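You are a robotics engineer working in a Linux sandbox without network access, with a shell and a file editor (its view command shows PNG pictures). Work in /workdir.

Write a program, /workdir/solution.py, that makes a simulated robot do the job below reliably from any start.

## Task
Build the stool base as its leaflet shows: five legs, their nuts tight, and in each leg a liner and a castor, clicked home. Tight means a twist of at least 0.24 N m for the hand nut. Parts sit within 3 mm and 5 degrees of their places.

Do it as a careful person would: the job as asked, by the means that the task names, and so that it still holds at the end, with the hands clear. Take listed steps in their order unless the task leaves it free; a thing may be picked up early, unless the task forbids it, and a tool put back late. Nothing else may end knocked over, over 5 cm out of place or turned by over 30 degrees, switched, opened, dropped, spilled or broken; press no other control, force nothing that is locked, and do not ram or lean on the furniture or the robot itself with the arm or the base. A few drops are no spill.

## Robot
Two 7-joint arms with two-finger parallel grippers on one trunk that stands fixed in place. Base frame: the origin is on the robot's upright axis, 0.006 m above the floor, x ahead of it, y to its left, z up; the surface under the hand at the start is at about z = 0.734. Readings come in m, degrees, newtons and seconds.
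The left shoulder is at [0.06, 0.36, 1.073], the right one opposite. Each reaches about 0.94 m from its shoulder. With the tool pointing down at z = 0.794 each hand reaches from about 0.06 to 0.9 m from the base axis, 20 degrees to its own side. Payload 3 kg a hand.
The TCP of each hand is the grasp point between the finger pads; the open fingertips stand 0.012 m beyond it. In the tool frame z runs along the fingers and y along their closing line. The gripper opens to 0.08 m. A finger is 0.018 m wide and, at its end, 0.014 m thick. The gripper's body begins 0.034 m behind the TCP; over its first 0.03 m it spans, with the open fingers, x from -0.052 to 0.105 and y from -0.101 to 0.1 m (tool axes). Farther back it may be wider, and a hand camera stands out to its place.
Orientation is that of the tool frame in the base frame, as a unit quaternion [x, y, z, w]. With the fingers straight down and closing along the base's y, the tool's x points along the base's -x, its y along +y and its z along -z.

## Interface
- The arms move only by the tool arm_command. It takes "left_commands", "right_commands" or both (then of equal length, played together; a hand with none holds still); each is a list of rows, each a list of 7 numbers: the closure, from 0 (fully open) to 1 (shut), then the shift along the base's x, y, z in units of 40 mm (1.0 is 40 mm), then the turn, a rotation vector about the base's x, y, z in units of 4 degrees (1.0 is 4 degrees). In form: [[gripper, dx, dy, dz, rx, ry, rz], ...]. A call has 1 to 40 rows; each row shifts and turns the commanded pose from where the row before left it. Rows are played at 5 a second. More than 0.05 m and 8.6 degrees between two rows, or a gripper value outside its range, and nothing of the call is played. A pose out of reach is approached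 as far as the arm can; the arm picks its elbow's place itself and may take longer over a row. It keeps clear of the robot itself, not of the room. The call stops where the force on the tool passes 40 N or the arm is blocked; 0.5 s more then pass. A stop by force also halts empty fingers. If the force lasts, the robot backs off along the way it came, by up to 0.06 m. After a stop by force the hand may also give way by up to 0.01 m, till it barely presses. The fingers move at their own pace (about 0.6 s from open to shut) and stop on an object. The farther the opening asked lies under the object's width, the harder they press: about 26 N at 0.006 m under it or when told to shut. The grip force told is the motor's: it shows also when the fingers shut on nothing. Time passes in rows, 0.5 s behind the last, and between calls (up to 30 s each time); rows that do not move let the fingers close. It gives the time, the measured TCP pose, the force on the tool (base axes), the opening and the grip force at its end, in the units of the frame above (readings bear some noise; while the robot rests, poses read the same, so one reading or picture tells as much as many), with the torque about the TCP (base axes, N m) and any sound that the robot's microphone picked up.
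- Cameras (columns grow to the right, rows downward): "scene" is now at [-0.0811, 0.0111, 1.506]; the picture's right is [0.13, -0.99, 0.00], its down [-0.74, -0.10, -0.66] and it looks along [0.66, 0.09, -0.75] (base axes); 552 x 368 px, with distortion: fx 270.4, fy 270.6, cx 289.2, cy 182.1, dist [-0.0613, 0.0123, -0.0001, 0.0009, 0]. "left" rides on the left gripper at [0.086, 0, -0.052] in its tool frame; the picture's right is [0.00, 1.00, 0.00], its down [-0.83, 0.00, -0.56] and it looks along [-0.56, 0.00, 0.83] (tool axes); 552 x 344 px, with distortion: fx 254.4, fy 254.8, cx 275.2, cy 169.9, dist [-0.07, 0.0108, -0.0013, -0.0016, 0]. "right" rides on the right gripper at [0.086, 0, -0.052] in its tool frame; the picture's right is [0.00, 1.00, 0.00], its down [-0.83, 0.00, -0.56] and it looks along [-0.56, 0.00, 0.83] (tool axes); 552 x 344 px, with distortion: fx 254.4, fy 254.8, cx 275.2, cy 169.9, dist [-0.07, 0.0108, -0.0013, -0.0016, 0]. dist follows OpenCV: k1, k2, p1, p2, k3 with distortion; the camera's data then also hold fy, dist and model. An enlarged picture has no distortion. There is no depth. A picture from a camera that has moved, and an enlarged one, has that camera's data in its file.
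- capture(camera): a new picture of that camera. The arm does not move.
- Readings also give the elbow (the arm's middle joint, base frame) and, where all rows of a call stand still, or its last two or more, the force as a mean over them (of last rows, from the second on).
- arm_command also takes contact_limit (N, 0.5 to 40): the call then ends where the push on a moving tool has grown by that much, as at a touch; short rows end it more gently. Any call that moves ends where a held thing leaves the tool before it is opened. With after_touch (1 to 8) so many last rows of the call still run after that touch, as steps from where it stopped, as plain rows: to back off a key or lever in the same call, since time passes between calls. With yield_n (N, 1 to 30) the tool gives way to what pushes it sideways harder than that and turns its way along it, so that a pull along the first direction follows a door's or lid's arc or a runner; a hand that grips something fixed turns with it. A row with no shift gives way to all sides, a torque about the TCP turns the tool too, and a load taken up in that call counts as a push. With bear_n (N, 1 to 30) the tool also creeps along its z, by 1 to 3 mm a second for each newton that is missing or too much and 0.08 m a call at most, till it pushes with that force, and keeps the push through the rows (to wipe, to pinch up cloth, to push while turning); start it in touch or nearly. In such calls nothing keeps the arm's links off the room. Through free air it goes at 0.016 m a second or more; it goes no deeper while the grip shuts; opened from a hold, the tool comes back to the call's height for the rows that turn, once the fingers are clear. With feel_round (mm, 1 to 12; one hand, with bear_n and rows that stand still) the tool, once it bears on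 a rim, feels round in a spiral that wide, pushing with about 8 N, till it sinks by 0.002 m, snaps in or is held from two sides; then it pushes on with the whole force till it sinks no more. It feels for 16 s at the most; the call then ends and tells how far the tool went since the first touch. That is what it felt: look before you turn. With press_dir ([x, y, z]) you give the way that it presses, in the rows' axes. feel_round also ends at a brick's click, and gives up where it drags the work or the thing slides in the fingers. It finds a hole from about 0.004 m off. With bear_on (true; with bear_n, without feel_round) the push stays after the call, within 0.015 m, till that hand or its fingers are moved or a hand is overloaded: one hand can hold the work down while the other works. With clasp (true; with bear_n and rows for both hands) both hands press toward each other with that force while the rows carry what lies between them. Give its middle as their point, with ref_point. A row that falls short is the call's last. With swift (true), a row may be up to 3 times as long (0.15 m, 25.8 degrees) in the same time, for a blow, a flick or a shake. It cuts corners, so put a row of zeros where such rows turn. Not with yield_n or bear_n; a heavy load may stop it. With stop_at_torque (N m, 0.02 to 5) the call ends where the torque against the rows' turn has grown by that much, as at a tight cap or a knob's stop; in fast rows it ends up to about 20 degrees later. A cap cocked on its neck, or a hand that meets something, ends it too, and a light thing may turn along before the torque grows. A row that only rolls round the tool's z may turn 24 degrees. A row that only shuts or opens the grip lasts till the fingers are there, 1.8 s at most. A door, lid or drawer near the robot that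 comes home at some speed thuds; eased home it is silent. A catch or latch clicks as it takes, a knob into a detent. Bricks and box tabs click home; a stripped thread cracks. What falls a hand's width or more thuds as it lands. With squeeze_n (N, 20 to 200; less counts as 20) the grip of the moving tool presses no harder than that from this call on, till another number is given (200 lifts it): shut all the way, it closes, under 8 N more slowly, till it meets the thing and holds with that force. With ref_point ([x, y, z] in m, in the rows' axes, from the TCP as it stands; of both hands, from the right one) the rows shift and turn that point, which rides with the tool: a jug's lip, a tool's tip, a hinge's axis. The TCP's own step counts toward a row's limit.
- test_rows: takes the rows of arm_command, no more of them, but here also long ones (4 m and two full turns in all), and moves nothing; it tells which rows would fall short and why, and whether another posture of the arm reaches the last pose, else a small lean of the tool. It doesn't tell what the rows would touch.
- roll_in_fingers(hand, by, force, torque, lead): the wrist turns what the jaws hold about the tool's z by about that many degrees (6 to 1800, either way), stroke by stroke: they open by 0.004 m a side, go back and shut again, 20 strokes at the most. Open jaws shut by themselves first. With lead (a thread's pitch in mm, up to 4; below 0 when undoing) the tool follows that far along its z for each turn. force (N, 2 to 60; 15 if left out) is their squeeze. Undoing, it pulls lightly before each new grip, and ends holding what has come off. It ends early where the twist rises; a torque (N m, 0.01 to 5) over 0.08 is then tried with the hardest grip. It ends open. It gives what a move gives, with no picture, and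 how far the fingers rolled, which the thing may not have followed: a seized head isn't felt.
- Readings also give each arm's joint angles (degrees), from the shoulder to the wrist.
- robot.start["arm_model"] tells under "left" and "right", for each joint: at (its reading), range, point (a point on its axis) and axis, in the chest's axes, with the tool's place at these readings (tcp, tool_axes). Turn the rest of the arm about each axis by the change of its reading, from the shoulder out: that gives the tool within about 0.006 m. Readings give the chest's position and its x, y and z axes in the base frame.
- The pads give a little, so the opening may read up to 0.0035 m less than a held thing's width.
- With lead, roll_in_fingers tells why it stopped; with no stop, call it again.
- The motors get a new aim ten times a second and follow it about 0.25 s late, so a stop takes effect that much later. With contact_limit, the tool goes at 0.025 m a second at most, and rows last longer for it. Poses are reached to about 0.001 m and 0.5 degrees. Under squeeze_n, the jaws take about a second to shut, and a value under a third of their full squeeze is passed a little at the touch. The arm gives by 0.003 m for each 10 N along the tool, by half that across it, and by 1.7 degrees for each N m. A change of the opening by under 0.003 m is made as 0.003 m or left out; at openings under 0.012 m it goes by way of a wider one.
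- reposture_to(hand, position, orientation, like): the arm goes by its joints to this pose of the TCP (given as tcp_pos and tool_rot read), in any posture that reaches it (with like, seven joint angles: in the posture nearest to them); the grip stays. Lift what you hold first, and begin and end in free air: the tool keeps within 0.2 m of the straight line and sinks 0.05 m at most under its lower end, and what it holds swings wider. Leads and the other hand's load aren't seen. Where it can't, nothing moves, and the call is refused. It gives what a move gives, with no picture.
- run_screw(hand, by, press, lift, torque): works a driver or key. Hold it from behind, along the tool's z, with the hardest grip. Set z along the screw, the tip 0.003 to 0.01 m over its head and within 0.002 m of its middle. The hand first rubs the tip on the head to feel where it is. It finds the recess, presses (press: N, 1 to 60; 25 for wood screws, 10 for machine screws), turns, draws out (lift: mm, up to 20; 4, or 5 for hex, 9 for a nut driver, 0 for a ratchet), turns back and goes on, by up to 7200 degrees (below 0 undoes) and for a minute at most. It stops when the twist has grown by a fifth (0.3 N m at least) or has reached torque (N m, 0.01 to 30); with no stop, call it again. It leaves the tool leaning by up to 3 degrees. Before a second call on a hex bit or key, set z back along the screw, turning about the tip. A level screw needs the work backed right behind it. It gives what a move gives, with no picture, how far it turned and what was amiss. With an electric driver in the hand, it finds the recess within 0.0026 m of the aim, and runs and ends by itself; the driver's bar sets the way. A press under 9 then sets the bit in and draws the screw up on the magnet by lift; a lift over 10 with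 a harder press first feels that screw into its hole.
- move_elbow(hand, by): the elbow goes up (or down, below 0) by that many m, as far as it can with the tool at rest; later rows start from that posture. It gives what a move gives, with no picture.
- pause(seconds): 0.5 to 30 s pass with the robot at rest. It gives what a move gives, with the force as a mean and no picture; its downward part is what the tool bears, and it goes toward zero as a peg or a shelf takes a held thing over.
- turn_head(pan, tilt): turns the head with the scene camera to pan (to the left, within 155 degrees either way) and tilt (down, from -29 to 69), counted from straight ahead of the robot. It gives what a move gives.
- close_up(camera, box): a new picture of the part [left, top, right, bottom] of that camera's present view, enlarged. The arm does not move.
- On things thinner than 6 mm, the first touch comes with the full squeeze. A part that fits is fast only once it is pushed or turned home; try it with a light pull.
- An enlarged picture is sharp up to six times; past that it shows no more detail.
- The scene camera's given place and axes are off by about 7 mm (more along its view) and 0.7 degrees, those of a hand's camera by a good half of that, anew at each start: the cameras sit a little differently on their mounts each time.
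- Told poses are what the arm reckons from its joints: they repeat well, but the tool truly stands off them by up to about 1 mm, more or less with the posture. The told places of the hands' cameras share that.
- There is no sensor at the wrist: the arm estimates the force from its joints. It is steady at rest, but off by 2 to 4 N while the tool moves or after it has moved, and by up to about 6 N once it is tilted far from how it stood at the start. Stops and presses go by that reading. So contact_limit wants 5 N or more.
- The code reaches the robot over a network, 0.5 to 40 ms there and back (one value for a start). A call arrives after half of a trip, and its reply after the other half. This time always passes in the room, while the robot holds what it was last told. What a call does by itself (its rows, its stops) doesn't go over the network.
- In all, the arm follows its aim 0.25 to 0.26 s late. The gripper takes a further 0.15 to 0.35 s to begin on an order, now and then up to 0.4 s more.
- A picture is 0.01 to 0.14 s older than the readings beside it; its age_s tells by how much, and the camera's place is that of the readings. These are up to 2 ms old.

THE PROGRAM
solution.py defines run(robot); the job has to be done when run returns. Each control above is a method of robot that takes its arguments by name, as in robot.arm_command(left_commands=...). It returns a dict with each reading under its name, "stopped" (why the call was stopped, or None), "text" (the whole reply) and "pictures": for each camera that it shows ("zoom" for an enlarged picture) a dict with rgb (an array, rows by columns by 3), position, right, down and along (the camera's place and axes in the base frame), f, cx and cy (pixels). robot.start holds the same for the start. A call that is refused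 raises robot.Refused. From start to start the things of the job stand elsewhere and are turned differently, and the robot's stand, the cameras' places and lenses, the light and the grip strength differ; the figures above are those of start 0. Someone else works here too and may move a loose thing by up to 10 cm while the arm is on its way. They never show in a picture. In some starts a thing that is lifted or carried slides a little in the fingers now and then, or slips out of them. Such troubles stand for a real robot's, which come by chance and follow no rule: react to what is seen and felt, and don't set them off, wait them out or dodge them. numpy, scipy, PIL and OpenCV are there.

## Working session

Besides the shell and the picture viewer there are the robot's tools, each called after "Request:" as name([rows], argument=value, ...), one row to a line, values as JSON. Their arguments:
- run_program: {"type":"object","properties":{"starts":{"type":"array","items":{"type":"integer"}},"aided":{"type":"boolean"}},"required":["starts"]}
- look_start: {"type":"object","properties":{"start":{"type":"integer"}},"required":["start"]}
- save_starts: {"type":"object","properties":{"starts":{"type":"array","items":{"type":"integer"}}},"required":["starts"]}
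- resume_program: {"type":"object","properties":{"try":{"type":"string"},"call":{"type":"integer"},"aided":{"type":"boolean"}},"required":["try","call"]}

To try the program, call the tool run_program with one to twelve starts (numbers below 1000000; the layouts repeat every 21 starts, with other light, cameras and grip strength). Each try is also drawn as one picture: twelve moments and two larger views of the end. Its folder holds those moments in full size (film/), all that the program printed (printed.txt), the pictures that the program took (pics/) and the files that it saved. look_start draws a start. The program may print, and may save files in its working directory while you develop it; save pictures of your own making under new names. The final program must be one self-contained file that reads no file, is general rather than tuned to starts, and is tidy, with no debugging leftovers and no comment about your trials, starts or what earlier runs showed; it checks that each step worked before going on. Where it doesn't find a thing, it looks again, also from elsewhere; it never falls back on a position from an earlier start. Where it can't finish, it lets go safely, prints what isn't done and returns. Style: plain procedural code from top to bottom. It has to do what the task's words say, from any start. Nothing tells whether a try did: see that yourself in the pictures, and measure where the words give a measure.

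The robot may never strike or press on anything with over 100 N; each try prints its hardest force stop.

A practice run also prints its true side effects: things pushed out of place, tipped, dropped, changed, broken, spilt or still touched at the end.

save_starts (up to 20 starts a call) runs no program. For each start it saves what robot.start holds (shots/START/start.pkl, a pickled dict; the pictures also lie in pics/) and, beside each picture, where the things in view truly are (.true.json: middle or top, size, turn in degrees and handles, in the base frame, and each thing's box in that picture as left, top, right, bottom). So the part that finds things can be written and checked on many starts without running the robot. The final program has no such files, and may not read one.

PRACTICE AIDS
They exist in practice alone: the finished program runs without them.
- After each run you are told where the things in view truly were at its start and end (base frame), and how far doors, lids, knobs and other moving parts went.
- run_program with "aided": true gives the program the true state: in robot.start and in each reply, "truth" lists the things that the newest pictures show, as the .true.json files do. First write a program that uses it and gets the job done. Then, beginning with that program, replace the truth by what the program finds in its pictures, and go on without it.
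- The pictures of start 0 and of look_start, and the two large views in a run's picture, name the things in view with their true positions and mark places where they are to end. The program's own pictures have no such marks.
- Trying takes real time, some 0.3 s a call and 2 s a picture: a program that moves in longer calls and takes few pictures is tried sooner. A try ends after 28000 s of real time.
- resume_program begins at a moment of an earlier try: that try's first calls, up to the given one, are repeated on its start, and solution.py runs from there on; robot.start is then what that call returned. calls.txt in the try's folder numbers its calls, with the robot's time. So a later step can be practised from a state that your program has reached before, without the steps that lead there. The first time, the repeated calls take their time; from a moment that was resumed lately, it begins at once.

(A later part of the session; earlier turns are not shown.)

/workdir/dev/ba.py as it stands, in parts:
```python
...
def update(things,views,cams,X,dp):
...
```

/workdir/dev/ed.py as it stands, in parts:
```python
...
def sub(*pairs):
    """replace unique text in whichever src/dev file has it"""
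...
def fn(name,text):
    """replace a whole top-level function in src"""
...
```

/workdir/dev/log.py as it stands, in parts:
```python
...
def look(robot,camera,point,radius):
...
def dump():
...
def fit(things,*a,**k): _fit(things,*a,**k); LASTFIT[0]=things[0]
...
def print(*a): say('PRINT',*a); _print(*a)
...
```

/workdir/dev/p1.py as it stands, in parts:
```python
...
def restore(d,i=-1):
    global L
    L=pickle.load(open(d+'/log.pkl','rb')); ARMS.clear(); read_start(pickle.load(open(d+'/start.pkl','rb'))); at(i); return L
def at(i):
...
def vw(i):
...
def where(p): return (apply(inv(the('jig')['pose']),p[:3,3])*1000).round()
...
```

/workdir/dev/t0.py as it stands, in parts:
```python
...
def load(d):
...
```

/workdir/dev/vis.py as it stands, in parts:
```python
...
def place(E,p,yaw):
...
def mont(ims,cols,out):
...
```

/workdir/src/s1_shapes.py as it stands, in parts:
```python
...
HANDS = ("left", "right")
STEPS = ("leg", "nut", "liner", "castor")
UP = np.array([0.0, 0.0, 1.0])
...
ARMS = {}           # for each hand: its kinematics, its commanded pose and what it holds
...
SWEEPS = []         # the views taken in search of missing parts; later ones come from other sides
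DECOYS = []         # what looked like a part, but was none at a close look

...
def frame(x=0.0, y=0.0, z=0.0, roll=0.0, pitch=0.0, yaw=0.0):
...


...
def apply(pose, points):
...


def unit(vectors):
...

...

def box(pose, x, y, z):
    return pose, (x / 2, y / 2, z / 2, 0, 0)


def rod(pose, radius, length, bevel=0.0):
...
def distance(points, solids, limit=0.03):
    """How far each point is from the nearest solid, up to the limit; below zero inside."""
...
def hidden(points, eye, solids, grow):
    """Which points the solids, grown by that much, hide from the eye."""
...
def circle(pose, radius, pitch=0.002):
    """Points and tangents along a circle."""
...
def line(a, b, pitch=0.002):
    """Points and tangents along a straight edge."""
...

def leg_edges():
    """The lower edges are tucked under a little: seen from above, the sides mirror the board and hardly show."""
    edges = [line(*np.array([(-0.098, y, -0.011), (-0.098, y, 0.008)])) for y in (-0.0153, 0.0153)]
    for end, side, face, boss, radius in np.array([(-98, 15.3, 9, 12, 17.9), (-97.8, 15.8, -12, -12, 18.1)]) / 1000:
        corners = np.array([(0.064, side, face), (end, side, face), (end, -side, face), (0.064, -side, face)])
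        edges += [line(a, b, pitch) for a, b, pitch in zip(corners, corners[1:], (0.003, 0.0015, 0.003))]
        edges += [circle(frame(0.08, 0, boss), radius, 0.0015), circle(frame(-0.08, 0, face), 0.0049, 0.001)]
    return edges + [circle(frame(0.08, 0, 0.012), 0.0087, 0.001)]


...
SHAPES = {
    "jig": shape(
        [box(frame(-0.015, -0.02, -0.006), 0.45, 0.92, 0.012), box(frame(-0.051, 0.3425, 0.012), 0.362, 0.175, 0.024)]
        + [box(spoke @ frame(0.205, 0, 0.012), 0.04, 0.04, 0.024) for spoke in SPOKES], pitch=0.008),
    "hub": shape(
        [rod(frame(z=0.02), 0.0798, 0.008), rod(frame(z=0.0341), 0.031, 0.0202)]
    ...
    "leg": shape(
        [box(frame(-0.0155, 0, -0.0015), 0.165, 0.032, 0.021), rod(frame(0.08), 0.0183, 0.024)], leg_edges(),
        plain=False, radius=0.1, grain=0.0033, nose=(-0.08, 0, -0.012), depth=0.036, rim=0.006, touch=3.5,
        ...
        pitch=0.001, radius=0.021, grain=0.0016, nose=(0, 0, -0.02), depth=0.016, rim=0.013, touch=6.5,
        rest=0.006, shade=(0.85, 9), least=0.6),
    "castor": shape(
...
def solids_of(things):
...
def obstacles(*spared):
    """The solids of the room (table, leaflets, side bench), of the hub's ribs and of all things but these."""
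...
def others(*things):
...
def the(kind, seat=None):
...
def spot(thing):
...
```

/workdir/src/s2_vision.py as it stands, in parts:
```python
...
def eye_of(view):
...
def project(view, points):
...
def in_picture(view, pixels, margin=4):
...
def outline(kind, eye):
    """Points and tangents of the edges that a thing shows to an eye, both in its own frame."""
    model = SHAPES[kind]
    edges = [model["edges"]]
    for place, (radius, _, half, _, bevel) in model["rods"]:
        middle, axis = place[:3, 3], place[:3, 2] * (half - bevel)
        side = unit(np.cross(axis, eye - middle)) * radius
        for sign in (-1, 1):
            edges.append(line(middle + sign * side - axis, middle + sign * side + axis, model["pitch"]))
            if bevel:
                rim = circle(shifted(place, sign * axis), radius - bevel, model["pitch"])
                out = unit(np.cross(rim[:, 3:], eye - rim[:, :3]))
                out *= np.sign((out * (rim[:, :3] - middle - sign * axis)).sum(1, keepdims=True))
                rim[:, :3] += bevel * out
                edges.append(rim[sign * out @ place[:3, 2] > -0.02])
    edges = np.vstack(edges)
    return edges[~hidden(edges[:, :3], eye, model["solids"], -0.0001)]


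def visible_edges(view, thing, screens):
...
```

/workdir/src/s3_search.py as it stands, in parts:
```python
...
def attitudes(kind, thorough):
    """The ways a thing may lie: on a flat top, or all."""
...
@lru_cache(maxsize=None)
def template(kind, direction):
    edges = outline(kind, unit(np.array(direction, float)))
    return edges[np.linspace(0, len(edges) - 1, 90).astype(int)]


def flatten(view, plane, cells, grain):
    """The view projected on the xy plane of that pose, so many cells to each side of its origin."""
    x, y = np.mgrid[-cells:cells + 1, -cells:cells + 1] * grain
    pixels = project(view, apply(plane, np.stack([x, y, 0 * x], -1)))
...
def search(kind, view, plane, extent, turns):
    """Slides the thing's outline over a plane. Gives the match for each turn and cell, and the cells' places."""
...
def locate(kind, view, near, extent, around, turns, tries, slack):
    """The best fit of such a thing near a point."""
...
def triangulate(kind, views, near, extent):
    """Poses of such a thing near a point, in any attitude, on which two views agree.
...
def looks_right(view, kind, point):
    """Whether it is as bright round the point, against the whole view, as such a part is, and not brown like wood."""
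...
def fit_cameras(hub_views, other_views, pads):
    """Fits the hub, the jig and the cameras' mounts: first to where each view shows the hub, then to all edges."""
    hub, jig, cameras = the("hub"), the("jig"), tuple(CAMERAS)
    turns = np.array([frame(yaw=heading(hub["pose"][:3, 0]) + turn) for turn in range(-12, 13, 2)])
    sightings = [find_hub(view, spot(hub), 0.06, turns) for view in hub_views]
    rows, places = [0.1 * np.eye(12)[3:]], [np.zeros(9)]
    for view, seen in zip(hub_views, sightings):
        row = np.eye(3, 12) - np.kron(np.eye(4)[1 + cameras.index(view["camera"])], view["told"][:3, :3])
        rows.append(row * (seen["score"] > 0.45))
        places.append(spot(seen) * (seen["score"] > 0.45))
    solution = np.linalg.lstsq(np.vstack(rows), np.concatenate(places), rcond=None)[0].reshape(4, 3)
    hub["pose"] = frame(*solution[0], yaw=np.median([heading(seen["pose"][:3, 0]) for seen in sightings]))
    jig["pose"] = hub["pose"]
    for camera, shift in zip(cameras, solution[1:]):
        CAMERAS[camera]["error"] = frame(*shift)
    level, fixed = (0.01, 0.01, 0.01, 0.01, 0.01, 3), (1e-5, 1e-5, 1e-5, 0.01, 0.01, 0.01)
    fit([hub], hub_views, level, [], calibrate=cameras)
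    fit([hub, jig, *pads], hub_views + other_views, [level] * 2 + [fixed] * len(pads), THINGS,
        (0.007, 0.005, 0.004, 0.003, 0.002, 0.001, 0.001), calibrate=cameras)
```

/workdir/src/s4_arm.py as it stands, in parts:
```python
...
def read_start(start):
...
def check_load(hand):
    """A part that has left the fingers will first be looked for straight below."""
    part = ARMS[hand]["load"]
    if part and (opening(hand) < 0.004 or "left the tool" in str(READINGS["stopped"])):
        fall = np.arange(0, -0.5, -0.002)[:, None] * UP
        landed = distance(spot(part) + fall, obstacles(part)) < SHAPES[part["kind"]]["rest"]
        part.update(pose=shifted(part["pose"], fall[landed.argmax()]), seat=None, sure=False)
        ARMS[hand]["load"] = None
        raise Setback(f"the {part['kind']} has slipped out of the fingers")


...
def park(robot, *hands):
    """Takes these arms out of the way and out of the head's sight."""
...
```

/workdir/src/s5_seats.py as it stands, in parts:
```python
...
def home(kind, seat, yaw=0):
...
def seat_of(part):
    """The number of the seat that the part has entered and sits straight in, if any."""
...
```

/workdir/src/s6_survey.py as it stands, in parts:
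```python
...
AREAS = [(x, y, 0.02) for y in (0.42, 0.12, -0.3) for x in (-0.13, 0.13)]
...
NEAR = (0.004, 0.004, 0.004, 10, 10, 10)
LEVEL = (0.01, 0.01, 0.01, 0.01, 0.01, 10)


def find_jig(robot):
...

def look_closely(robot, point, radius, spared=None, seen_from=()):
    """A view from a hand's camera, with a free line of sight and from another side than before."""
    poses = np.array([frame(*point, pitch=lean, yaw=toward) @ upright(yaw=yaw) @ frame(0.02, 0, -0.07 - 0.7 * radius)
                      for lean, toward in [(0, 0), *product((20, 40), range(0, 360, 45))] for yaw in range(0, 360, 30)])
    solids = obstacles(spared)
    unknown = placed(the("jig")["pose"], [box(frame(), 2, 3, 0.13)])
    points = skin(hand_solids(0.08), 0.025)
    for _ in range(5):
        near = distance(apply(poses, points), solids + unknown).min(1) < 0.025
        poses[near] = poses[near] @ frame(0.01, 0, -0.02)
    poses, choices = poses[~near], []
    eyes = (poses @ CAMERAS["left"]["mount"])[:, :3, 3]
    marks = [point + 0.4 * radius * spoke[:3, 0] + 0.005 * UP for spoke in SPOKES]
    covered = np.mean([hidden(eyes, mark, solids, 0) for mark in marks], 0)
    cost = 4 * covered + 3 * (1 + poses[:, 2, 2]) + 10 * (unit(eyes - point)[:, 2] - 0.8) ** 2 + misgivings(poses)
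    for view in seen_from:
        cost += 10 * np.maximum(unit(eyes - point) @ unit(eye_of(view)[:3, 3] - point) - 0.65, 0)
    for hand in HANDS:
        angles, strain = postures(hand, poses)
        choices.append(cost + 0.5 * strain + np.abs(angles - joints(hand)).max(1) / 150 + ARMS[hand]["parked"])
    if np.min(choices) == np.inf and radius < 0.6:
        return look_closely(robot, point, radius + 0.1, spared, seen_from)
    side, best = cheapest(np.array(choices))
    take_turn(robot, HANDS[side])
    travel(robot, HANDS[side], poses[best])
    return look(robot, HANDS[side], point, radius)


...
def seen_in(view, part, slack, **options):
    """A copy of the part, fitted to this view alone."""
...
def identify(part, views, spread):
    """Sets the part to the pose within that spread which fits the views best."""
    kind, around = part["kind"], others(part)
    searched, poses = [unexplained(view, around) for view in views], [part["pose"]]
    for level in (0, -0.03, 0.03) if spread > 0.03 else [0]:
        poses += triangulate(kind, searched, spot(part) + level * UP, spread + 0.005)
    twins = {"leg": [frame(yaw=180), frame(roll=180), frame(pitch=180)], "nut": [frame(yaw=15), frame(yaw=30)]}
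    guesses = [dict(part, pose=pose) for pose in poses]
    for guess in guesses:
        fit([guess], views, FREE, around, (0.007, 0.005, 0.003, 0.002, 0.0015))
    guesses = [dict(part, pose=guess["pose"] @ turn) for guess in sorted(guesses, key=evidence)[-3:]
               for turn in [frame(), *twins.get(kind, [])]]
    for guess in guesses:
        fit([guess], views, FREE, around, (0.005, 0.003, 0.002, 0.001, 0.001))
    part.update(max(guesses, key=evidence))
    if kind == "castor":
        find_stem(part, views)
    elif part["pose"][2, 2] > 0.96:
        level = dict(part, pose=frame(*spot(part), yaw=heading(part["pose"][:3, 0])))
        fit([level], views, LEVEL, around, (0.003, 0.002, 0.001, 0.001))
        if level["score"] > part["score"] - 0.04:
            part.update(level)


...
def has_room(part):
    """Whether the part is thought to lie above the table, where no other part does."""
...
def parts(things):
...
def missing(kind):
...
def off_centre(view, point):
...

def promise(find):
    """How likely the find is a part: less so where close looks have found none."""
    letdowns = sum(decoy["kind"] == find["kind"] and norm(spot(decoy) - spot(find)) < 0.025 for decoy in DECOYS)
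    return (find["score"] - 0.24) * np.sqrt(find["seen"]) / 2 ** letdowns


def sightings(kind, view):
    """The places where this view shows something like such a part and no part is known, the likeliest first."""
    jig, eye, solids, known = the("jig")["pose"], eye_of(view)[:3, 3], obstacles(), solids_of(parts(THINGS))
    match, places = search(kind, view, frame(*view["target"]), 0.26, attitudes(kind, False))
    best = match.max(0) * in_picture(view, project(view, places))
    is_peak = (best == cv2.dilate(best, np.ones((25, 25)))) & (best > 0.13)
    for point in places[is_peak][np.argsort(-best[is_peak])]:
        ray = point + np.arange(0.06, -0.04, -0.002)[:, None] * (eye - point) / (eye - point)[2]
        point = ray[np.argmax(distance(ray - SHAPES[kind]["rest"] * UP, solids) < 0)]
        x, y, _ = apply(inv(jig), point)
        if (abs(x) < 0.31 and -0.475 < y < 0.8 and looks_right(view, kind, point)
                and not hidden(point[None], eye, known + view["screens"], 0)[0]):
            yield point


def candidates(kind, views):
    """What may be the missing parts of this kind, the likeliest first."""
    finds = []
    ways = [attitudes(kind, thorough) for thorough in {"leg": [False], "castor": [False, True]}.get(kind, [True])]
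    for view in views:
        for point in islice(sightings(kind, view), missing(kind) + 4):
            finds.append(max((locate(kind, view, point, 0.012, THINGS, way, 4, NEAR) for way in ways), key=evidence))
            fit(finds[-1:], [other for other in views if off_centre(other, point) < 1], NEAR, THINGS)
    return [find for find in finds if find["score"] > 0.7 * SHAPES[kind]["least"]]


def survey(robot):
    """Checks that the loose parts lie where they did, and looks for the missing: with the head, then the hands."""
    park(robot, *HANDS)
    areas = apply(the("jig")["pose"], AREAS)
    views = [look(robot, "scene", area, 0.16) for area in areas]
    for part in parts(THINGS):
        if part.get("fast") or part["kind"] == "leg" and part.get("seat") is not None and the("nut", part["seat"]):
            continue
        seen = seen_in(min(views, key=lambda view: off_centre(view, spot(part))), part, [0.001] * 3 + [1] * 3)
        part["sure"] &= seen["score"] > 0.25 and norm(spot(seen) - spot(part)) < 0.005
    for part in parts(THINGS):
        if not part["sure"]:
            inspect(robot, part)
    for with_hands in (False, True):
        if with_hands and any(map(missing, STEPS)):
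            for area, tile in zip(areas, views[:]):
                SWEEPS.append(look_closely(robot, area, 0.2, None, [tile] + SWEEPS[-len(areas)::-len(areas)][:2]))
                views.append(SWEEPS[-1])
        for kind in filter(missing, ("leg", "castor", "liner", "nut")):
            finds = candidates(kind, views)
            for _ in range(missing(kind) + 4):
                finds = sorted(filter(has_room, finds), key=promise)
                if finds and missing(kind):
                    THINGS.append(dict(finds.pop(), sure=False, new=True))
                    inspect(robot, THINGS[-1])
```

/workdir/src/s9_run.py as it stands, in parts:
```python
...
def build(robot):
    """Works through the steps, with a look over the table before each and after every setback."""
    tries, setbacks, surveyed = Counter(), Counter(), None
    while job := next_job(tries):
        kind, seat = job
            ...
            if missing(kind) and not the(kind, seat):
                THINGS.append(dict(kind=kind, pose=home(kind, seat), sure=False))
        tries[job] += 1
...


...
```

View /tmp/a.png

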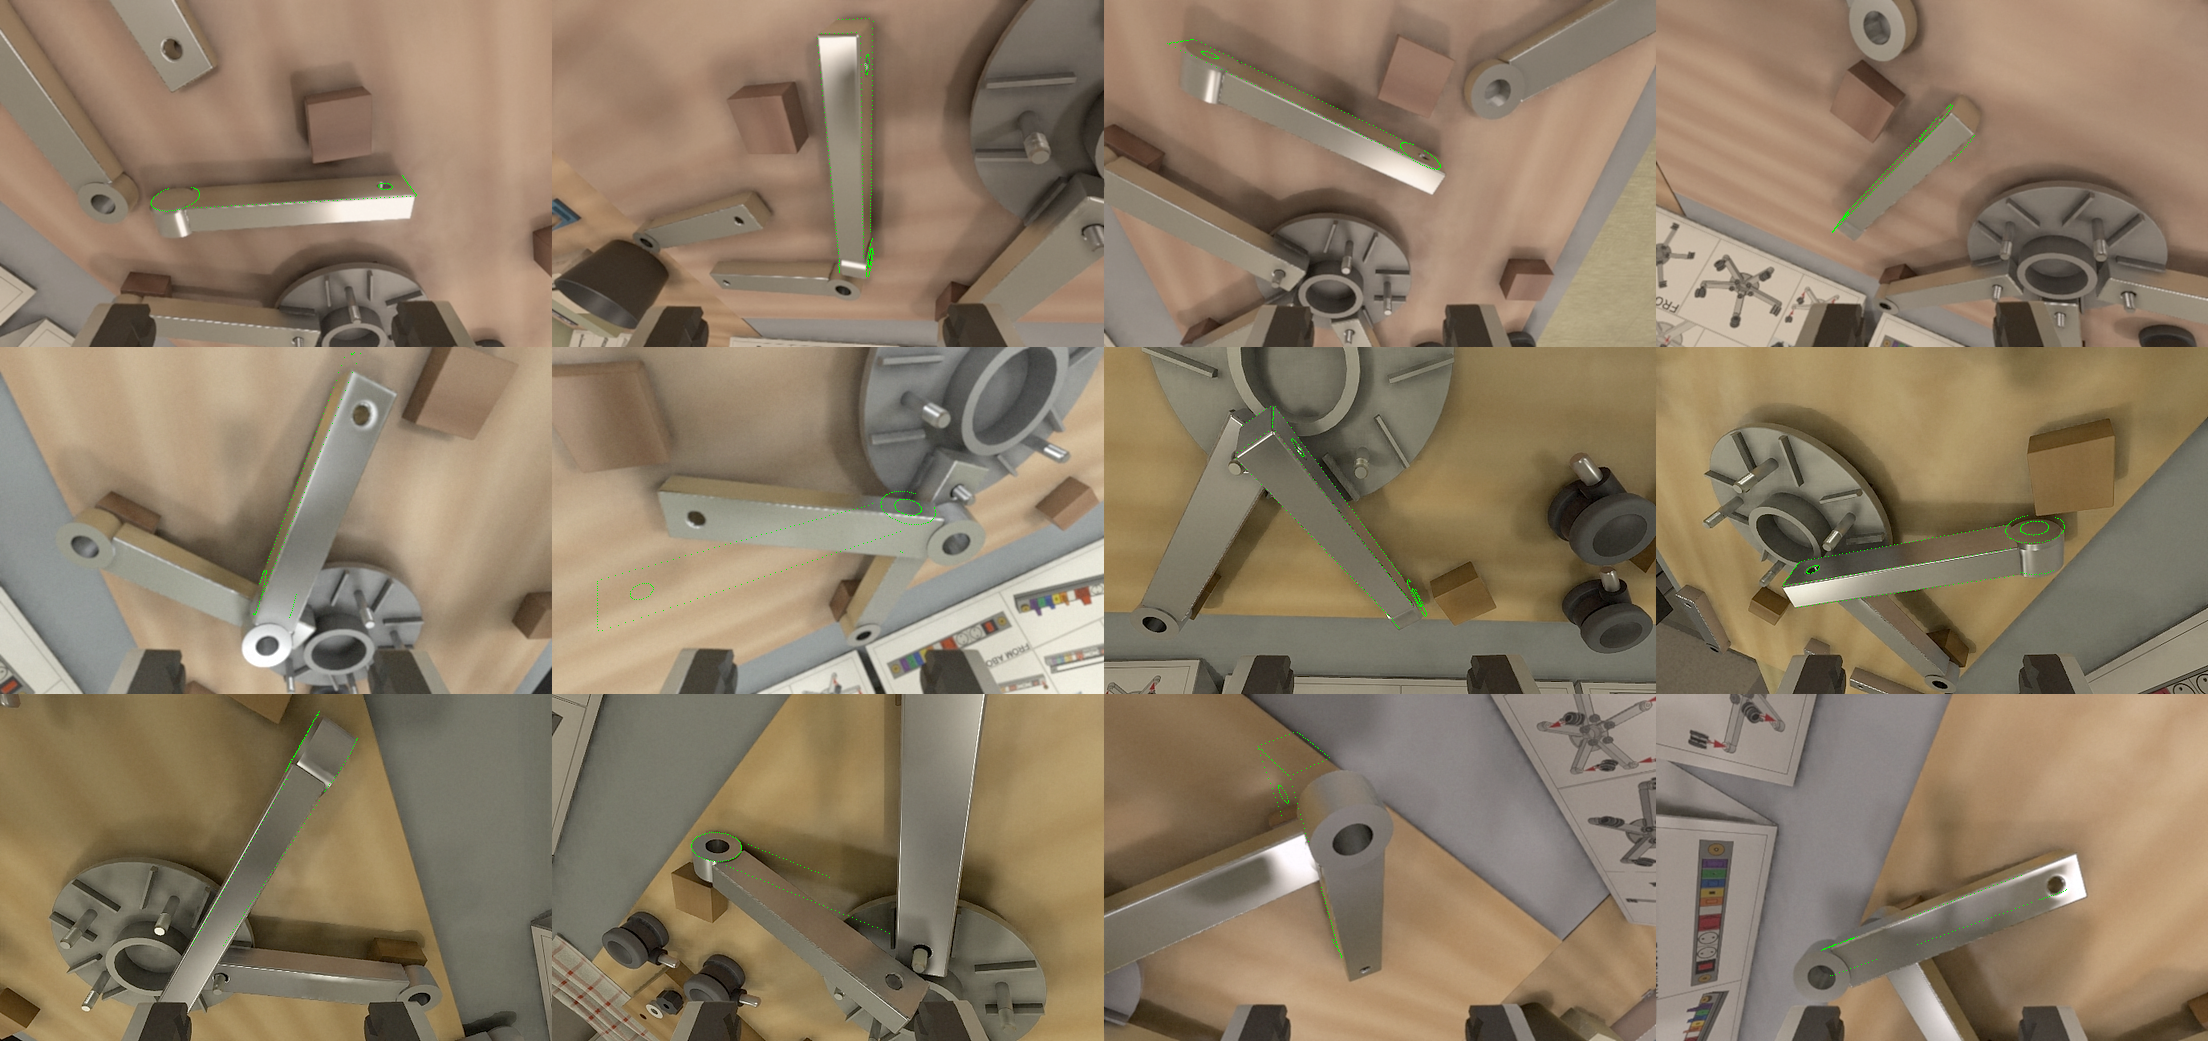

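```bash
cd /workdir/dev; cat > e22.py <<'E'
from ed import *
fn('leg_edges','''def leg_edges():
    """A bar with a hole for the stud at one end, and at the other a boss with a blind socket."""
    edges = [line(*np.array([(x, y, -0.011), (x, y, 0.008)])) for x in (-0.098, 0.07) for y in (-0.0155, 0.0155)]
    for side, face, boss in np.array([(15.3, 9, 12), (15.5, -11.5, -12)]) / 1000:
        corners = np.array([(0.064, side, face), (-0.098, side, face), (-0.098, -side, face), (0.064, -side, face)])
        edges += [line(a, b, pitch) for a, b, pitch in zip(corners, corners[1:], (0.003, 0.0015, 0.003))]
        edges += [circle(frame(0.08, 0, boss), 0.0179, 0.0015), circle(frame(-0.08, 0, face), 0.0049, 0.001)]
    return edges + [circle(frame(0.08, 0, 0.012), 0.0087, 0.001)]
''')
sub('''def box(pose, x, y, z):
    return pose, (x / 2, y / 2, z / 2, 0, 0)''','''def box(pose, x, y, z, bevel=0.0):
    return pose, (x / 2, y / 2, z / 2, 0, bevel)''',
'''[box(frame(-0.0155, 0, -0.0015), 0.165, 0.032, 0.021), rod(frame(0.08), 0.0183, 0.024)], leg_edges(),''',
'''[box(frame(-0.0155, 0, -0.0015), 0.166, 0.032, 0.021, 0.0022), rod(frame(0.08), 0.0183, 0.024, 0.0012)],
        leg_edges(),''',
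'''    edges = np.vstack(edges)
    return edges[~hidden''','''    edges = np.vstack(edges)
    if kind == "leg" and eye[2] > 0.7 * abs(eye[1]):  # seen from above, its sides mirror the board and hardly show
        edges = edges[edges[:, 2] > 0.0085]
    return edges[~hidden''')
fn('template','''def template(kind, direction):
    """Points spread evenly over the outline as it is seen from that direction."""
    eye = unit(np.array(direction, float))
    edges = outline(kind, eye)
    cells = np.rint(np.cross(edges[:, :3], eye) / SHAPES[kind]["grain"] * 1.5)
    edges = edges[np.sort(np.unique(cells, axis=0, return_index=True)[1])]
    return edges[np.linspace(0, len(edges) - 1, 90).astype(int)]
''')
E
python3 e22.py; (timeout 570 python3 b1.py leg plain false odd > /tmp/n.txt 2>&1 &  timeout 570 python3 b1.py leg drop missed > /tmp/l.txt 2>&1; wait); cat /tmp/l.txt /tmp/n.txt
```

```text
94 0283023 95 leg missed old 0.22 G new 0.29/0.16 G off 89 oc 0.4 err 117.8 tilt 56/23
95 0283023 125 leg missed old 0.33 G new 0.30/0.04 G off 89 oc 0.7 err 17.2 tilt 42/23
96 0283023 149 leg missed old 0.32 G new 0.34/0.12 G off 89 oc 0.7 err 90.3 tilt 82/23
('leg', 'missed') 8/11 single [0.39 0.5  0.65] 4s err 1.31
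('leg', 'drop') 13/13 single [0.46 0.62 0.72] 4s err 1.13
103 0283023 542 leg odd old 0.54 new 0.30/0.20 G off 47 oc 0.3 err 4.7 tilt 106/23
('leg', 'plain') 6/6 single [0.51 0.62 0.68] 1s err 0.77
('leg', 'odd') 4/5 single [0.45 0.67 0.69] 4s err 1.16
('leg', 'false') 10/10 single [0.   0.21 0.54] 4s err 1.00
```

```bash
cd /workdir/dev; cat > e23.py <<'E'
from ed import *
sub('''    for level in (0, -0.03, 0.03) if spread > 0.03 else [0]:
        poses += triangulate(kind, searched, spot(part) + level * UP, spread + 0.005)''',
'''    for level in spot(the("jig"))[2] + (0.01, 0.03, 0.055) if spread > 0.03 else spot(part)[2:]:
        poses += triangulate(kind, searched, np.r_[spot(part)[:2], level], spread + 0.005)''',
'least=0.6)','least=0.48)')
fn('sightings','''def sightings(kind, view):
    """The places where this view shows something like such a part and no part is known, the likeliest first."""
    jig, eye, solids, known = the("jig")["pose"], eye_of(view)[:3, 3], obstacles(), solids_of(parts(THINGS))
    match, places = search(kind, view, frame(*view["target"]), 0.26, attitudes(kind, False))
    best = match.max(0) * in_picture(view, project(view, places))
    is_peak = (best == cv2.dilate(best, np.ones((19, 19)))) & (best > 0.13)
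    for point in places[is_peak][np.argsort(-best[is_peak])]:
        ray = point + np.arange(0.06, -0.04, -0.002)[:, None] * (eye - point) / (eye - point)[2]
        point = ray[np.argmax(distance(ray - SHAPES[kind]["rest"] * UP, solids) < 0)]
        x, y, _ = apply(inv(jig), point)
        if (abs(x) < 0.31 and -0.475 < y < 0.8 and looks_right(view, kind, point)
                and not hidden(point[None], eye, known + view["screens"], 0)[0]):
            yield point
''')
fn('candidates','''def candidates(kind, views):
    """What may be the missing parts of this kind."""
    finds = []
    ways = [attitudes(kind, thorough) for thorough in {"leg": [False], "castor": [False, True]}.get(kind, [True])]
    for view in (unexplained(view, THINGS) for view in views):
        for point in islice(sightings(kind, view), missing(kind) + 4):
            finds.append(max((locate(kind, view, point, 0.012, THINGS, way, 4, NEAR) for way in ways), key=evidence))
            fit(finds[-1:], [other for other in views if off_centre(other, point) < 1], NEAR, THINGS)
            finds[-1]["point"] = point
    return [find for find in finds if find["score"] > 0.7 * SHAPES[kind]["least"]]
''')
E
python3 e23.py
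cat > b2.py <<'E'
import sys,re; sys.argv=['x']
exec(open('p1.py').read())
KN={'stool leg':'leg','hand nut':'nut','socket liner':'liner','new castor':'castor'}; C=[]
for d in sorted(glob.glob('../runs/028*')+glob.glob('../runs/027*')):
    L=restore(d)
    for l in open(d+'/out.txt'):
        m=re.search(r'#(\d+) PRINT.*the (\w+) (has slipped|is not where)',l)
        if not m: continue
        kind=m[2]; ids=[i for i,e in enumerate(L[:-1]) if e['call']>int(m[1]) and e['camera']=='scene'][:6]
        if len(ids)<6: continue
        at(ids[0]); known=[t for t in THINGS if t.get('sure',True)]
        end=next((j for j in range(ids[0],len(L)-1) if max(L[j]['readings'][h+'_grip_force'] for h in HANDS)>10),len(L)-1)
        tr=[x for j in range(ids[0],end) for x in L[j]['truth'] or [] if KN.get(x['name'])==kind and not any(t['kind']==kind and norm(spot(t)-x['centre'])<.02 for t in known)]
        if not tr: print('none',d,kind); continue
        sw=[j for j in range(ids[0],end) if L[j]['radius']>=.2][:6]
        C.append(dict(run=d,i=ids[0],kind=kind,truth=tr[0],L=[L[j] for j in ids+sw],known=known))
pickle.dump(C,open('cases2.pkl','wb')); print(Counter(c['kind'] for c in C))
E
cat > b3.py <<'E'
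import sys,re; A=sys.argv[1:]; sys.argv=['x']
exec(open('p1.py').read())
ims=[]
for n,c in enumerate(pickle.load(open('cases2.pkl','rb'))):
    if not (c['kind'] in A or str(n) in A): continue
    ARMS.clear(); read_start(pickle.load(open(c['run']+'/start.pkl','rb'))); L=c['L']; at(0); THINGS[:]=c['known']; V=[vw(i) for i in range(len(L))]; kind=c['kind']; P=np.array(c['truth']['centre'])
    s=''; t=time.time()
    for W in (V[:6],V)[:1+(len(V)>6)]:
        F=sorted(filter(has_room,candidates(kind,W)),key=promise)[::-1]; eyes=[eye_of(v)[:3,3] for v in W]
        r=next((k for k,f in enumerate(F) if norm(spot(f)-P)<(.075 if kind=='leg' else .035)),None)
        s+=' | none of %d'%len(F) if r is None else ' | rank %d/%d off %.0f/%.0f sc %.2f p %.1f next %.1f'%(r,len(F),1000*norm(spot(F[r])-P),1000*norm(F[r].get('point',P)-P),F[r]['score'],promise(F[r]),max([promise(f) for f in F if norm(spot(f)-P)>.05],default=0))
        if r==0: break
        v=min(W[-6:],key=lambda v:off_centre(v,P)); im=v['rgb'].copy(); cv2.circle(im,tuple(project(v,P).astype(int).tolist()),30,(0,255,0),1); cv2.putText(im,str(n),(5,20),0,.6,(255,255,0),2); ims.append(cv2.resize(im,(552,344)))
    print(n,c['run'][17:],kind,where(frame(*P)),c['truth']['tilt'],s,'%.0fs'%(time.time()-t),flush=True)
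if ims: mont(ims[:9],3,'/tmp/%s.png'%A[0])
E
python3 b2.py;  (timeout 550 python3 b3.py leg nut > /tmp/n.txt 2>&1 &  timeout 550 python3 b3.py liner castor > /tmp/l.txt 2>&1; wait); cat /tmp/l.txt /tmp/n.txt | sed 's/  */ /g;s/\. / /g' | sort -k3,3 -s
```

```text
none ../runs/028_start3024 nut
none ../runs/028_start3024 castor
none ../runs/028_start3025 castor
none ../runs/028_start3027 castor
none ../runs/028_start3028 castor
none ../runs/028_start3029 castor
Counter({'nut': 15, 'leg': 13, 'castor': 11, 'liner': 10})
0 1003 castor [-169 113 24.] 90 | rank 0/5 off 15/13 sc 0.64 p 6.1 next 1.4 14s
3 3015 castor [-168 110 24.] 90 | rank 0/9 off 15/12 sc 0.65 p 6.2 next 1.8 11s
7 3016 castor [-96 343 47.] 90 | rank 0/10 off 13/10 sc 0.60 p 10.3 next 2.5 12s
12 3020 castor [-140 161 23.] 90 | rank 0/12 off 17/12 sc 0.61 p 7.7 next 2.8 12s
14 3020 castor [-153 181 23.] 90 | rank 0/11 off 18/15 sc 0.58 p 7.5 next 2.5 13s
15 3020 castor [-139 -232 23.] 90 | rank 0/12 off 12/16 sc 0.55 p 4.6 next 3.0 11s
22 3021 castor [ -4 594 14.] 86 | rank 0/14 off 11/18 sc 0.50 p 5.4 next 2.5 12s
29 3023 castor [173 161 23.] 90 | rank 0/12 off 16/16 sc 0.67 p 7.9 next 2.4 11s
36 3025 castor [-170 -106 18.] 52 | rank 0/12 off 14/7 sc 0.40 p 3.2 next 2.0 10s
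38 3026 castor [-24 160 23.] 85 | rank 0/13 off 13/10 sc 0.55 p 9.6 next 1.8 10s
48 3030 castor [-146 189 23.] 90 | rank 0/12 off 17/13 sc 0.52 p 6.2 next 2.1 12s
4 3016 leg [ 1 -160 18.] 90 | rank 1/11 off 3/6 sc 0.34 p 2.4 next 3.1 | rank 0/3 off 2/6 sc 0.35 p 4.3 next 3.3 16s
8 3020 leg [ 4 -187 13.] 0 | rank 0/12 off 2/4 sc 0.71 p 11.3 next 3.9 5s
16 3021 leg [ 31 -117 41.] 17 | rank 0/8 off 39/40 sc 0.68 p 7.3 next 3.7 5s
17 3021 leg [-112 -307 13.] 0 | rank 0/5 off 1/4 sc 0.67 p 7.2 next 2.4 4s
23 3022 leg [106 30 42.] 83 | none of 12 | rank 1/3 off 29/37 sc 0.29 p 1.4 next 2.3 14s
26 3023 leg [ 146 -159 50.] 23 | rank 0/5 off 71/73 sc 0.69 p 6.1 next 6.1 4s
30 3024 leg [ 85 -109 31.] 17 | none of 10 5s
31 3024 leg [ 145 -258 13.] 0 | rank 0/10 off 9/1 sc 0.75 p 8.6 next 3.1 5s
33 3025 leg [-110 -232 13.] 0 | rank 0/8 off 4/4 sc 0.70 p 7.8 next 2.1 4s
37 3026 leg [ 8 -241 25.] 10 | rank 0/9 off 13/17 sc 0.65 p 9.9 next 5.0 4s
40 3027 leg [ -4 -156 12.] 0 | rank 0/13 off 3/2 sc 0.67 p 10.2 next 5.0 5s
42 3028 leg [ -8 -189 12.] 0 | rank 0/8 off 1/7 sc 0.72 p 11.4 next 1.7 5s
46 3030 leg [ -0 -153 12.] 0 | rank 0/11 off 4/7 sc 0.72 p 11.5 next 3.1 4s
6 3016 liner [-205 336 21.] 0 | rank 0/12 off 6/8 sc 0.88 p 9.4 next 5.8 4s
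13 3020 liner [-176 156 12.] 75 | none of 7 | none of 0 16s
19 3021 liner [ 44 308 37.] 0 | rank 0/13 off 12/20 sc 0.83 p 15.6 next 3.5 5s
20 3021 liner [-54 338 21.] 0 | rank 0/13 off 6/7 sc 0.89 p 12.7 next 4.2 5s
21 3021 liner [-34 315 35.] 75 | rank 0/12 off 12/17 sc 0.48 p 7.0 next 6.1 5s
25 3022 liner [136 -16 13.] 0 | rank 0/11 off 12/11 sc 0.69 p 8.4 next 6.1 5s
28 3023 liner [-31 338 35.] 75 | rank 0/16 off 14/18 sc 0.53 p 7.4 next 5.4 5s
32 3024 liner [ -85 -136 11.] 75 | rank 0/14 off 6/5 sc 0.67 p 7.8 next 5.9 4s
35 3025 liner [48 90 13.] 180 | rank 1/11 off 15/21 sc 0.56 p 6.3 next 8.7 | none of 2 15s
44 3028 liner [-65 241 12.] 180 | none of 11 | none of 8 15s
1 1016 nut [-53 277 33.] 0 | rank 0/15 off 3/4 sc 0.51 p 6.1 next 5.2 4s
2 1016 nut [-53 277 33.] 0 | rank 0/19 off 1/2 sc 0.52 p 6.2 next 3.7 4s
5 3016 nut [-128 277 33.] 0 | rank 0/14 off 2/3 sc 0.55 p 4.7 next 4.3 4s
9 3020 nut [-90 118 9.] 180 | rank 1/13 off 4/2 sc 0.56 p 4.9 next 6.4 | rank 1/11 off 1/2 sc 0.46 p 4.7 next 5.4 12s
10 3020 nut [-90 118 9.] 180 | rank 1/16 off 5/2 sc 0.55 p 4.9 next 6.4 | rank 1/11 off 1/2 sc 0.46 p 4.7 next 5.3 12s
11 3020 nut [-90 118 9.] 180 | rank 1/15 off 5/2 sc 0.55 p 4.8 next 6.2 | rank 1/10 off 1/2 sc 0.45 p 4.5 next 5.4 13s
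18 3021 nut [-17 -51 63.] 0 | rank 2/13 off 1/5 sc 0.54 p 5.9 next 6.6 4s
24 3022 nut [104 94 10.] 180 | rank 0/18 off 4/2 sc 0.53 p 4.6 next 4.5 4s
27 3023 nut [ 0 168 9.] 180 | none of 17 | rank 0/9 off 1/5 sc 0.38 p 3.7 next 2.7 13s
34 3025 nut [-51 136 56.] 0 | rank 1/19 off 4/1 sc 0.53 p 5.1 next 6.1 4s
39 3026 nut [-52 261 31.] 0 | rank 0/12 off 6/4 sc 0.56 p 6.9 next 4.9 4s
41 3027 nut [-93 238 11.] 24 | none of 20 4s
43 3028 nut [ 6 158 9.] 180 | none of 6 4s
45 3029 nut [-43 123 54.] 0 | rank 1/16 off 1/3 sc 0.54 p 5.5 next 6.4 4s
47 3030 nut [-111 167 9.] 180 | rank 1/16 off 2/1 sc 0.56 p 4.9 next 6.1 | rank 4/12 off 0/2 sc 0.35 p 2.8 next 6.6 11s
```

```bash
cd /workdir/dev; python3 b3.py a 13 23 30 35 44 41 >/dev/null
```

```text
(no output)
```

View /tmp/a.png

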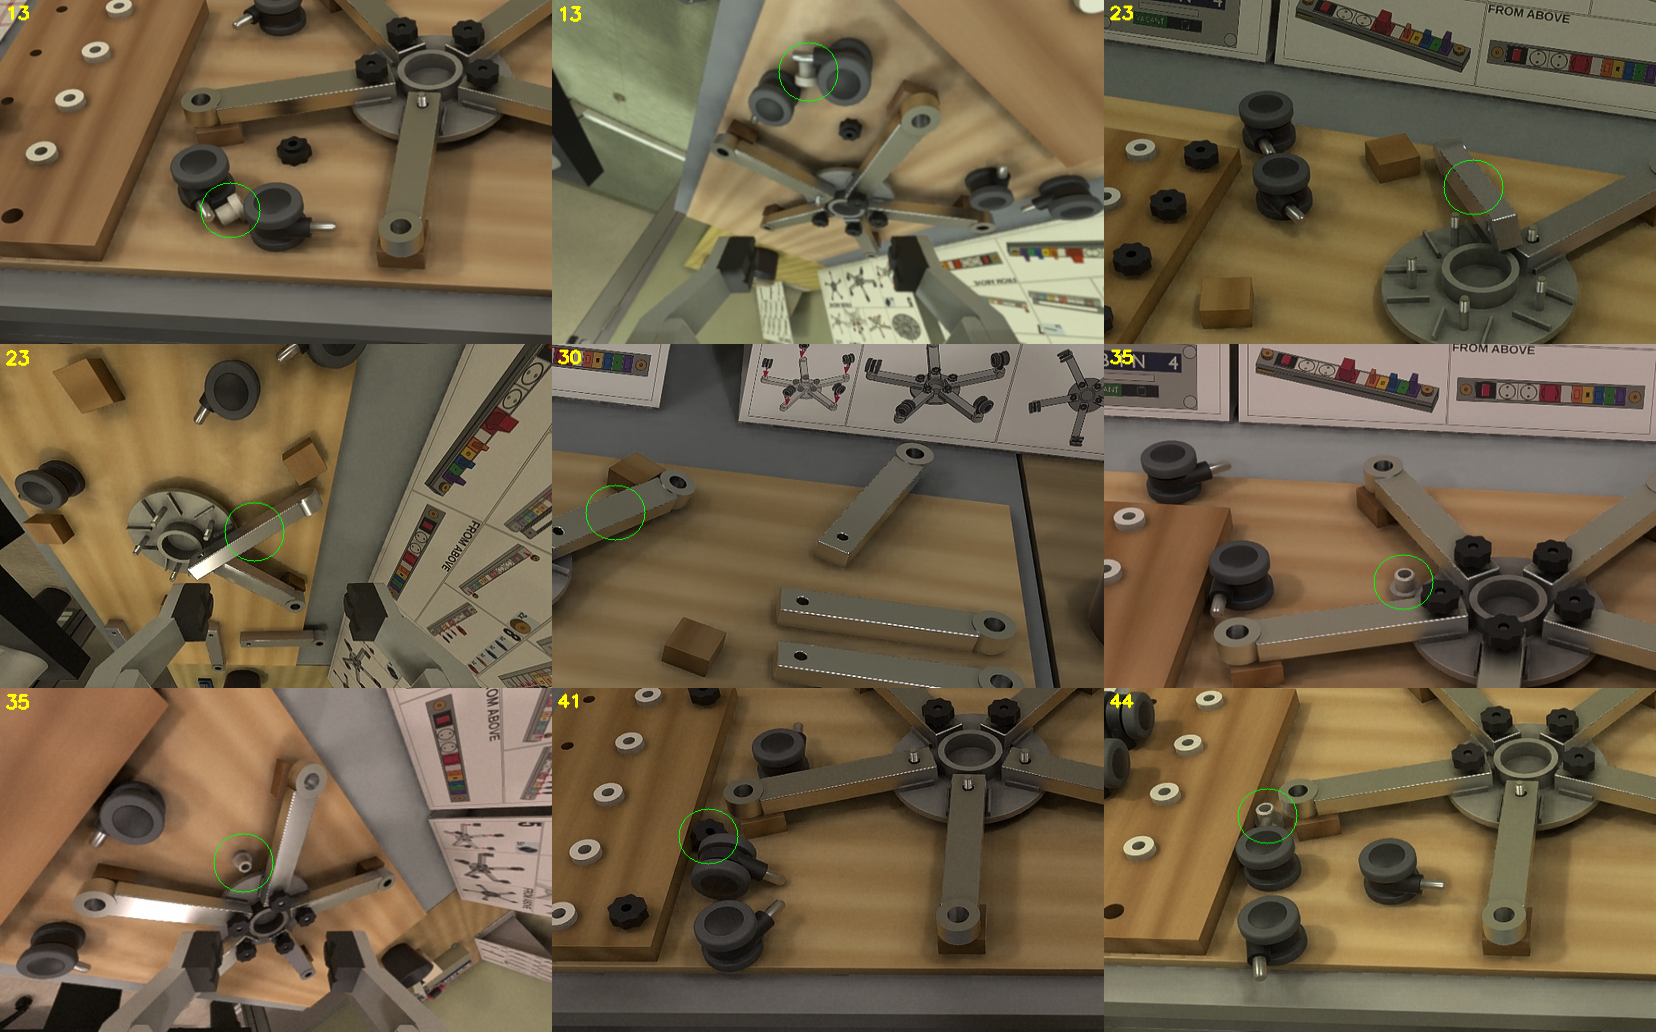

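```bash
cd /workdir/dev; cat > e24.py <<'E'
from ed import *
fn('candidates','''def candidates(kind, views):
    """What may be the missing parts of this kind. Those whose fit has wandered far are to be looked for widely."""
    finds = []
    ways = [attitudes(kind, thorough) for thorough in {"leg": [False], "castor": [False, True]}.get(kind, [True])]
    for view in (unexplained(view, THINGS) for view in views):
        tiles = [tile for tile in views if np.allclose(tile["told"], view["told"], atol=0.001)]
        for point in islice(sightings(kind, view), missing(kind) + 4):
            find = max((locate(kind, view, point, 0.012, THINGS, way, 4, NEAR) for way in ways), key=evidence)
            fit([find], [tile for tile in tiles if off_centre(tile, point) < 1], NEAR, THINGS)
            if find["score"] < SHAPES[kind]["least"] or norm(spot(find) - point) > 0.02 or kind == "leg":
                find["spread"] = WIDE
            finds.append(find)
    return [find for find in finds if find["score"] > 0.7 * SHAPES[kind]["least"]]
''')
sub('''Those whose fit has wandered far are to be looked for widely.''','''Where the fit is poor, the close look has to be wide.''',
'''LEVEL = (0.01, 0.01, 0.01, 0.01, 0.01, 10)
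''','''LEVEL = (0.01, 0.01, 0.01, 0.01, 0.01, 10)
WIDE = 0.065
''',
'seat=None, sure=False)\n        ARMS','seat=None, sure=False, spread=WIDE)\n        ARMS')
fn('inspect','''def letdowns(part):
    """What was looked for in vain near this part's place."""
    return [decoy for decoy in DECOYS if decoy["kind"] == part["kind"] and norm(spot(decoy) - spot(part)) < 0.025]


def inspect(robot, part, follow=True):
    """Measures the part from two sides, once more if it turns up far off. Unless both show it, it is struck off."""
    model, spread, before = SHAPES[part["kind"]], part.pop("spread", 0.02), dict(part)
    views, earlier = [], [view for decoy in letdowns(part) for view in decoy["views"]]
    middle = np.r_[spot(part)[:2], spot(the("jig"))[2] + 0.025] if spread >= WIDE else spot(part)
    for _ in range(2):
        views.append(look_closely(robot, middle, model["radius"] + spread, part, views, earlier))
    identify(part, views, spread)
    expected = not before.get("new") and norm(spot(part) - spot(before)) < 0.005
    part.update(sure=True, new=False, seat=seat_of(part))
    strayed = max(off_centre(view, spot(part)) for view in views) > 0.7
    singles = [seen_in(view, part, [0.0005] * 3 + [0.3] * 3, reaches=(0.0015, 0.001)) for view in views]
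    score = min((single["score"] for single in singles if single["seen"] > 0.2 * part["seen"]), default=0)
    part["single"] = score
    found = score > model["least"] * (0.6 if expected else 0.85) and has_room(part)
    if found and strayed and follow:
        part["new"] = True
        inspect(robot, part, False)
    elif strayed or not found:
        THINGS[:] = others(part)
    if len(THINGS) == len(others(part)):
        DECOYS.append(dict(before, views=views))
''')
fn('promise','''def promise(find):
    """How likely the find is a part: less so where close looks have found none."""
    return (find["score"] - 0.24) * np.sqrt(find["seen"]) / 2 ** len(letdowns(find))
''')
sub('if spread > 0.03 else spot(part)[2:]','if spread >= WIDE else spot(part)[2:]',
'''spared=None, seen_from=()):
    """A view from a hand's camera, with a free line of sight and from another side than before."""''',
'''spared=None, seen_from=(), earlier=()):
    """A view from a hand's camera: with a free line of sight, far from those seen from and unlike earlier ones."""''',
'''    for view in seen_from:
        cost += 10 * np.maximum(unit(eyes - point) @ unit(eye_of(view)[:3, 3] - point) - 0.65, 0)''',
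'''    for view, alike in *product(seen_from, [0.65]), *product(earlier, [0.9]):
        cost += 10 * np.maximum(unit(eyes - point) @ unit(eye_of(view)[:3, 3] - point) - alike, 0)''',
'radius + 0.1, spared, seen_from)','radius + 0.1, spared, seen_from, earlier)')
fn('survey','''def survey(robot):
    """Checks that the loose parts lie where they did, and looks for the missing.

    It looks with the head, then round the place where such a part was lost, then all over with the hands.
    """
    park(robot, *HANDS)
    areas = apply(the("jig")["pose"], AREAS)
    views = [look(robot, "scene", area, 0.16) for area in areas]
    for part in parts(THINGS):
        if part.get("fast") or part["kind"] == "leg" and part.get("seat") is not None and the("nut", part["seat"]):
            continue
        seen = seen_in(min(views, key=lambda view: off_centre(view, spot(part))), part, [0.001] * 3 + [1] * 3)
        part["sure"] &= seen["score"] > 0.25 and norm(spot(seen) - spot(part)) < 0.005
    for part in parts(THINGS):
        if not part["sure"]:
            inspect(robot, part)
    follow_up(robot, views)
    for kind, lost in {decoy["kind"]: decoy for decoy in DECOYS if not decoy["new"]}.items():
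        if missing(kind):
            THINGS.append(dict(kind=kind, pose=lost["pose"], sure=False, new=True, spread=1.7 * WIDE))
            inspect(robot, THINGS[-1])
    if any(map(missing, STEPS)):
        for area, tile in zip(areas, views):
            SWEEPS.append(look_closely(robot, area, 0.2, None, [tile], SWEEPS[-len(areas)::-len(areas)]))
        follow_up(robot, SWEEPS[-len(areas):])
''')
sub('''def survey(robot):''','''def follow_up(robot, views):
    """Takes a close look at what seem to be missing parts in these views, the likeliest first."""
    for kind in filter(missing, ("leg", "castor", "liner", "nut")):
        finds = candidates(kind, views)
        for _ in range(missing(kind) + 4):
            finds = sorted(filter(has_room, finds), key=promise)
            if finds and missing(kind):
                THINGS.append(dict(finds.pop(), sure=False, new=True))
                inspect(robot, THINGS[-1])


def survey(robot):''',
'THINGS.append(dict(kind=kind, pose=home(kind, seat), sure=False))','THINGS.append(dict(kind=kind, pose=home(kind, seat), sure=False, new=True))',
'DECOYS = []         # what looked like a part, but was none at a close look','DECOYS = []         # the supposed parts that a close look did not bear out')
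E
python3 e24.py;  (timeout 550 python3 b3.py a 4 23 9 27 47 > /tmp/n.txt 2>&1 &  timeout 550 python3 b3.py b 13 35 44 > /tmp/l.txt 2>&1; wait); cat /tmp/l.txt /tmp/n.txt | sed 's/  */ /g;s/\. / /g'; cat m2.py
```

```text
13 3020 liner [-176 156 12.] 75 | none of 7 | none of 23 14s
35 3025 liner [48 90 13.] 180 | rank 1/11 off 15/0 sc 0.56 p 6.3 next 8.7 | rank 1/31 off 15/0 sc 0.56 p 6.3 next 8.7 13s
44 3028 liner [-65 241 12.] 180 | none of 11 | none of 32 13s
4 3016 leg [ 1 -160 18.] 90 | rank 1/11 off 3/0 sc 0.34 p 2.4 next 3.1 | rank 1/21 off 14/0 sc 0.59 p 4.1 next 4.3 14s
9 3020 nut [-90 118 9.] 180 | rank 1/13 off 4/0 sc 0.56 p 4.9 next 6.4 | rank 1/24 off 4/0 sc 0.56 p 4.9 next 6.4 12s
23 3022 leg [106 30 42.] 83 | none of 12 | rank 0/19 off 27/0 sc 0.61 p 5.2 next 3.1 13s
27 3023 nut [ 0 168 9.] 180 | none of 17 | rank 23/41 off 1/0 sc 0.43 p 2.1 next 4.9 11s
47 3030 nut [-111 167 9.] 180 | rank 1/16 off 2/0 sc 0.56 p 4.9 next 6.1 | rank 1/37 off 2/0 sc 0.56 p 4.9 next 6.1 11s
import sys; A=sys.argv[1:]; sys.argv=['x']
exec(open('p1.py').read())
LAY=pickle.load(open('layouts.pkl','rb'))
def setup(a):
    s,*d=a.split(','); restore(LAY[int(s)]['run']); THINGS[:]=[dict(t,seat=None) for t in LAY[int(s)]['things']]; FAILED.clear()
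    if d:
        for t in THINGS: t['pose']=shifted(t['pose'],(float(d[0]),float(d[1]),0))
if __name__=='__main__':
  for a in A:
    setup(a); t=time.time(); o=mock(False); print(a,' '.join(x for x in o if x[:2] not in('nu','li') or int(x.split(':')[1])>3),'%.0fs'%(time.time()-t),flush=True)
```

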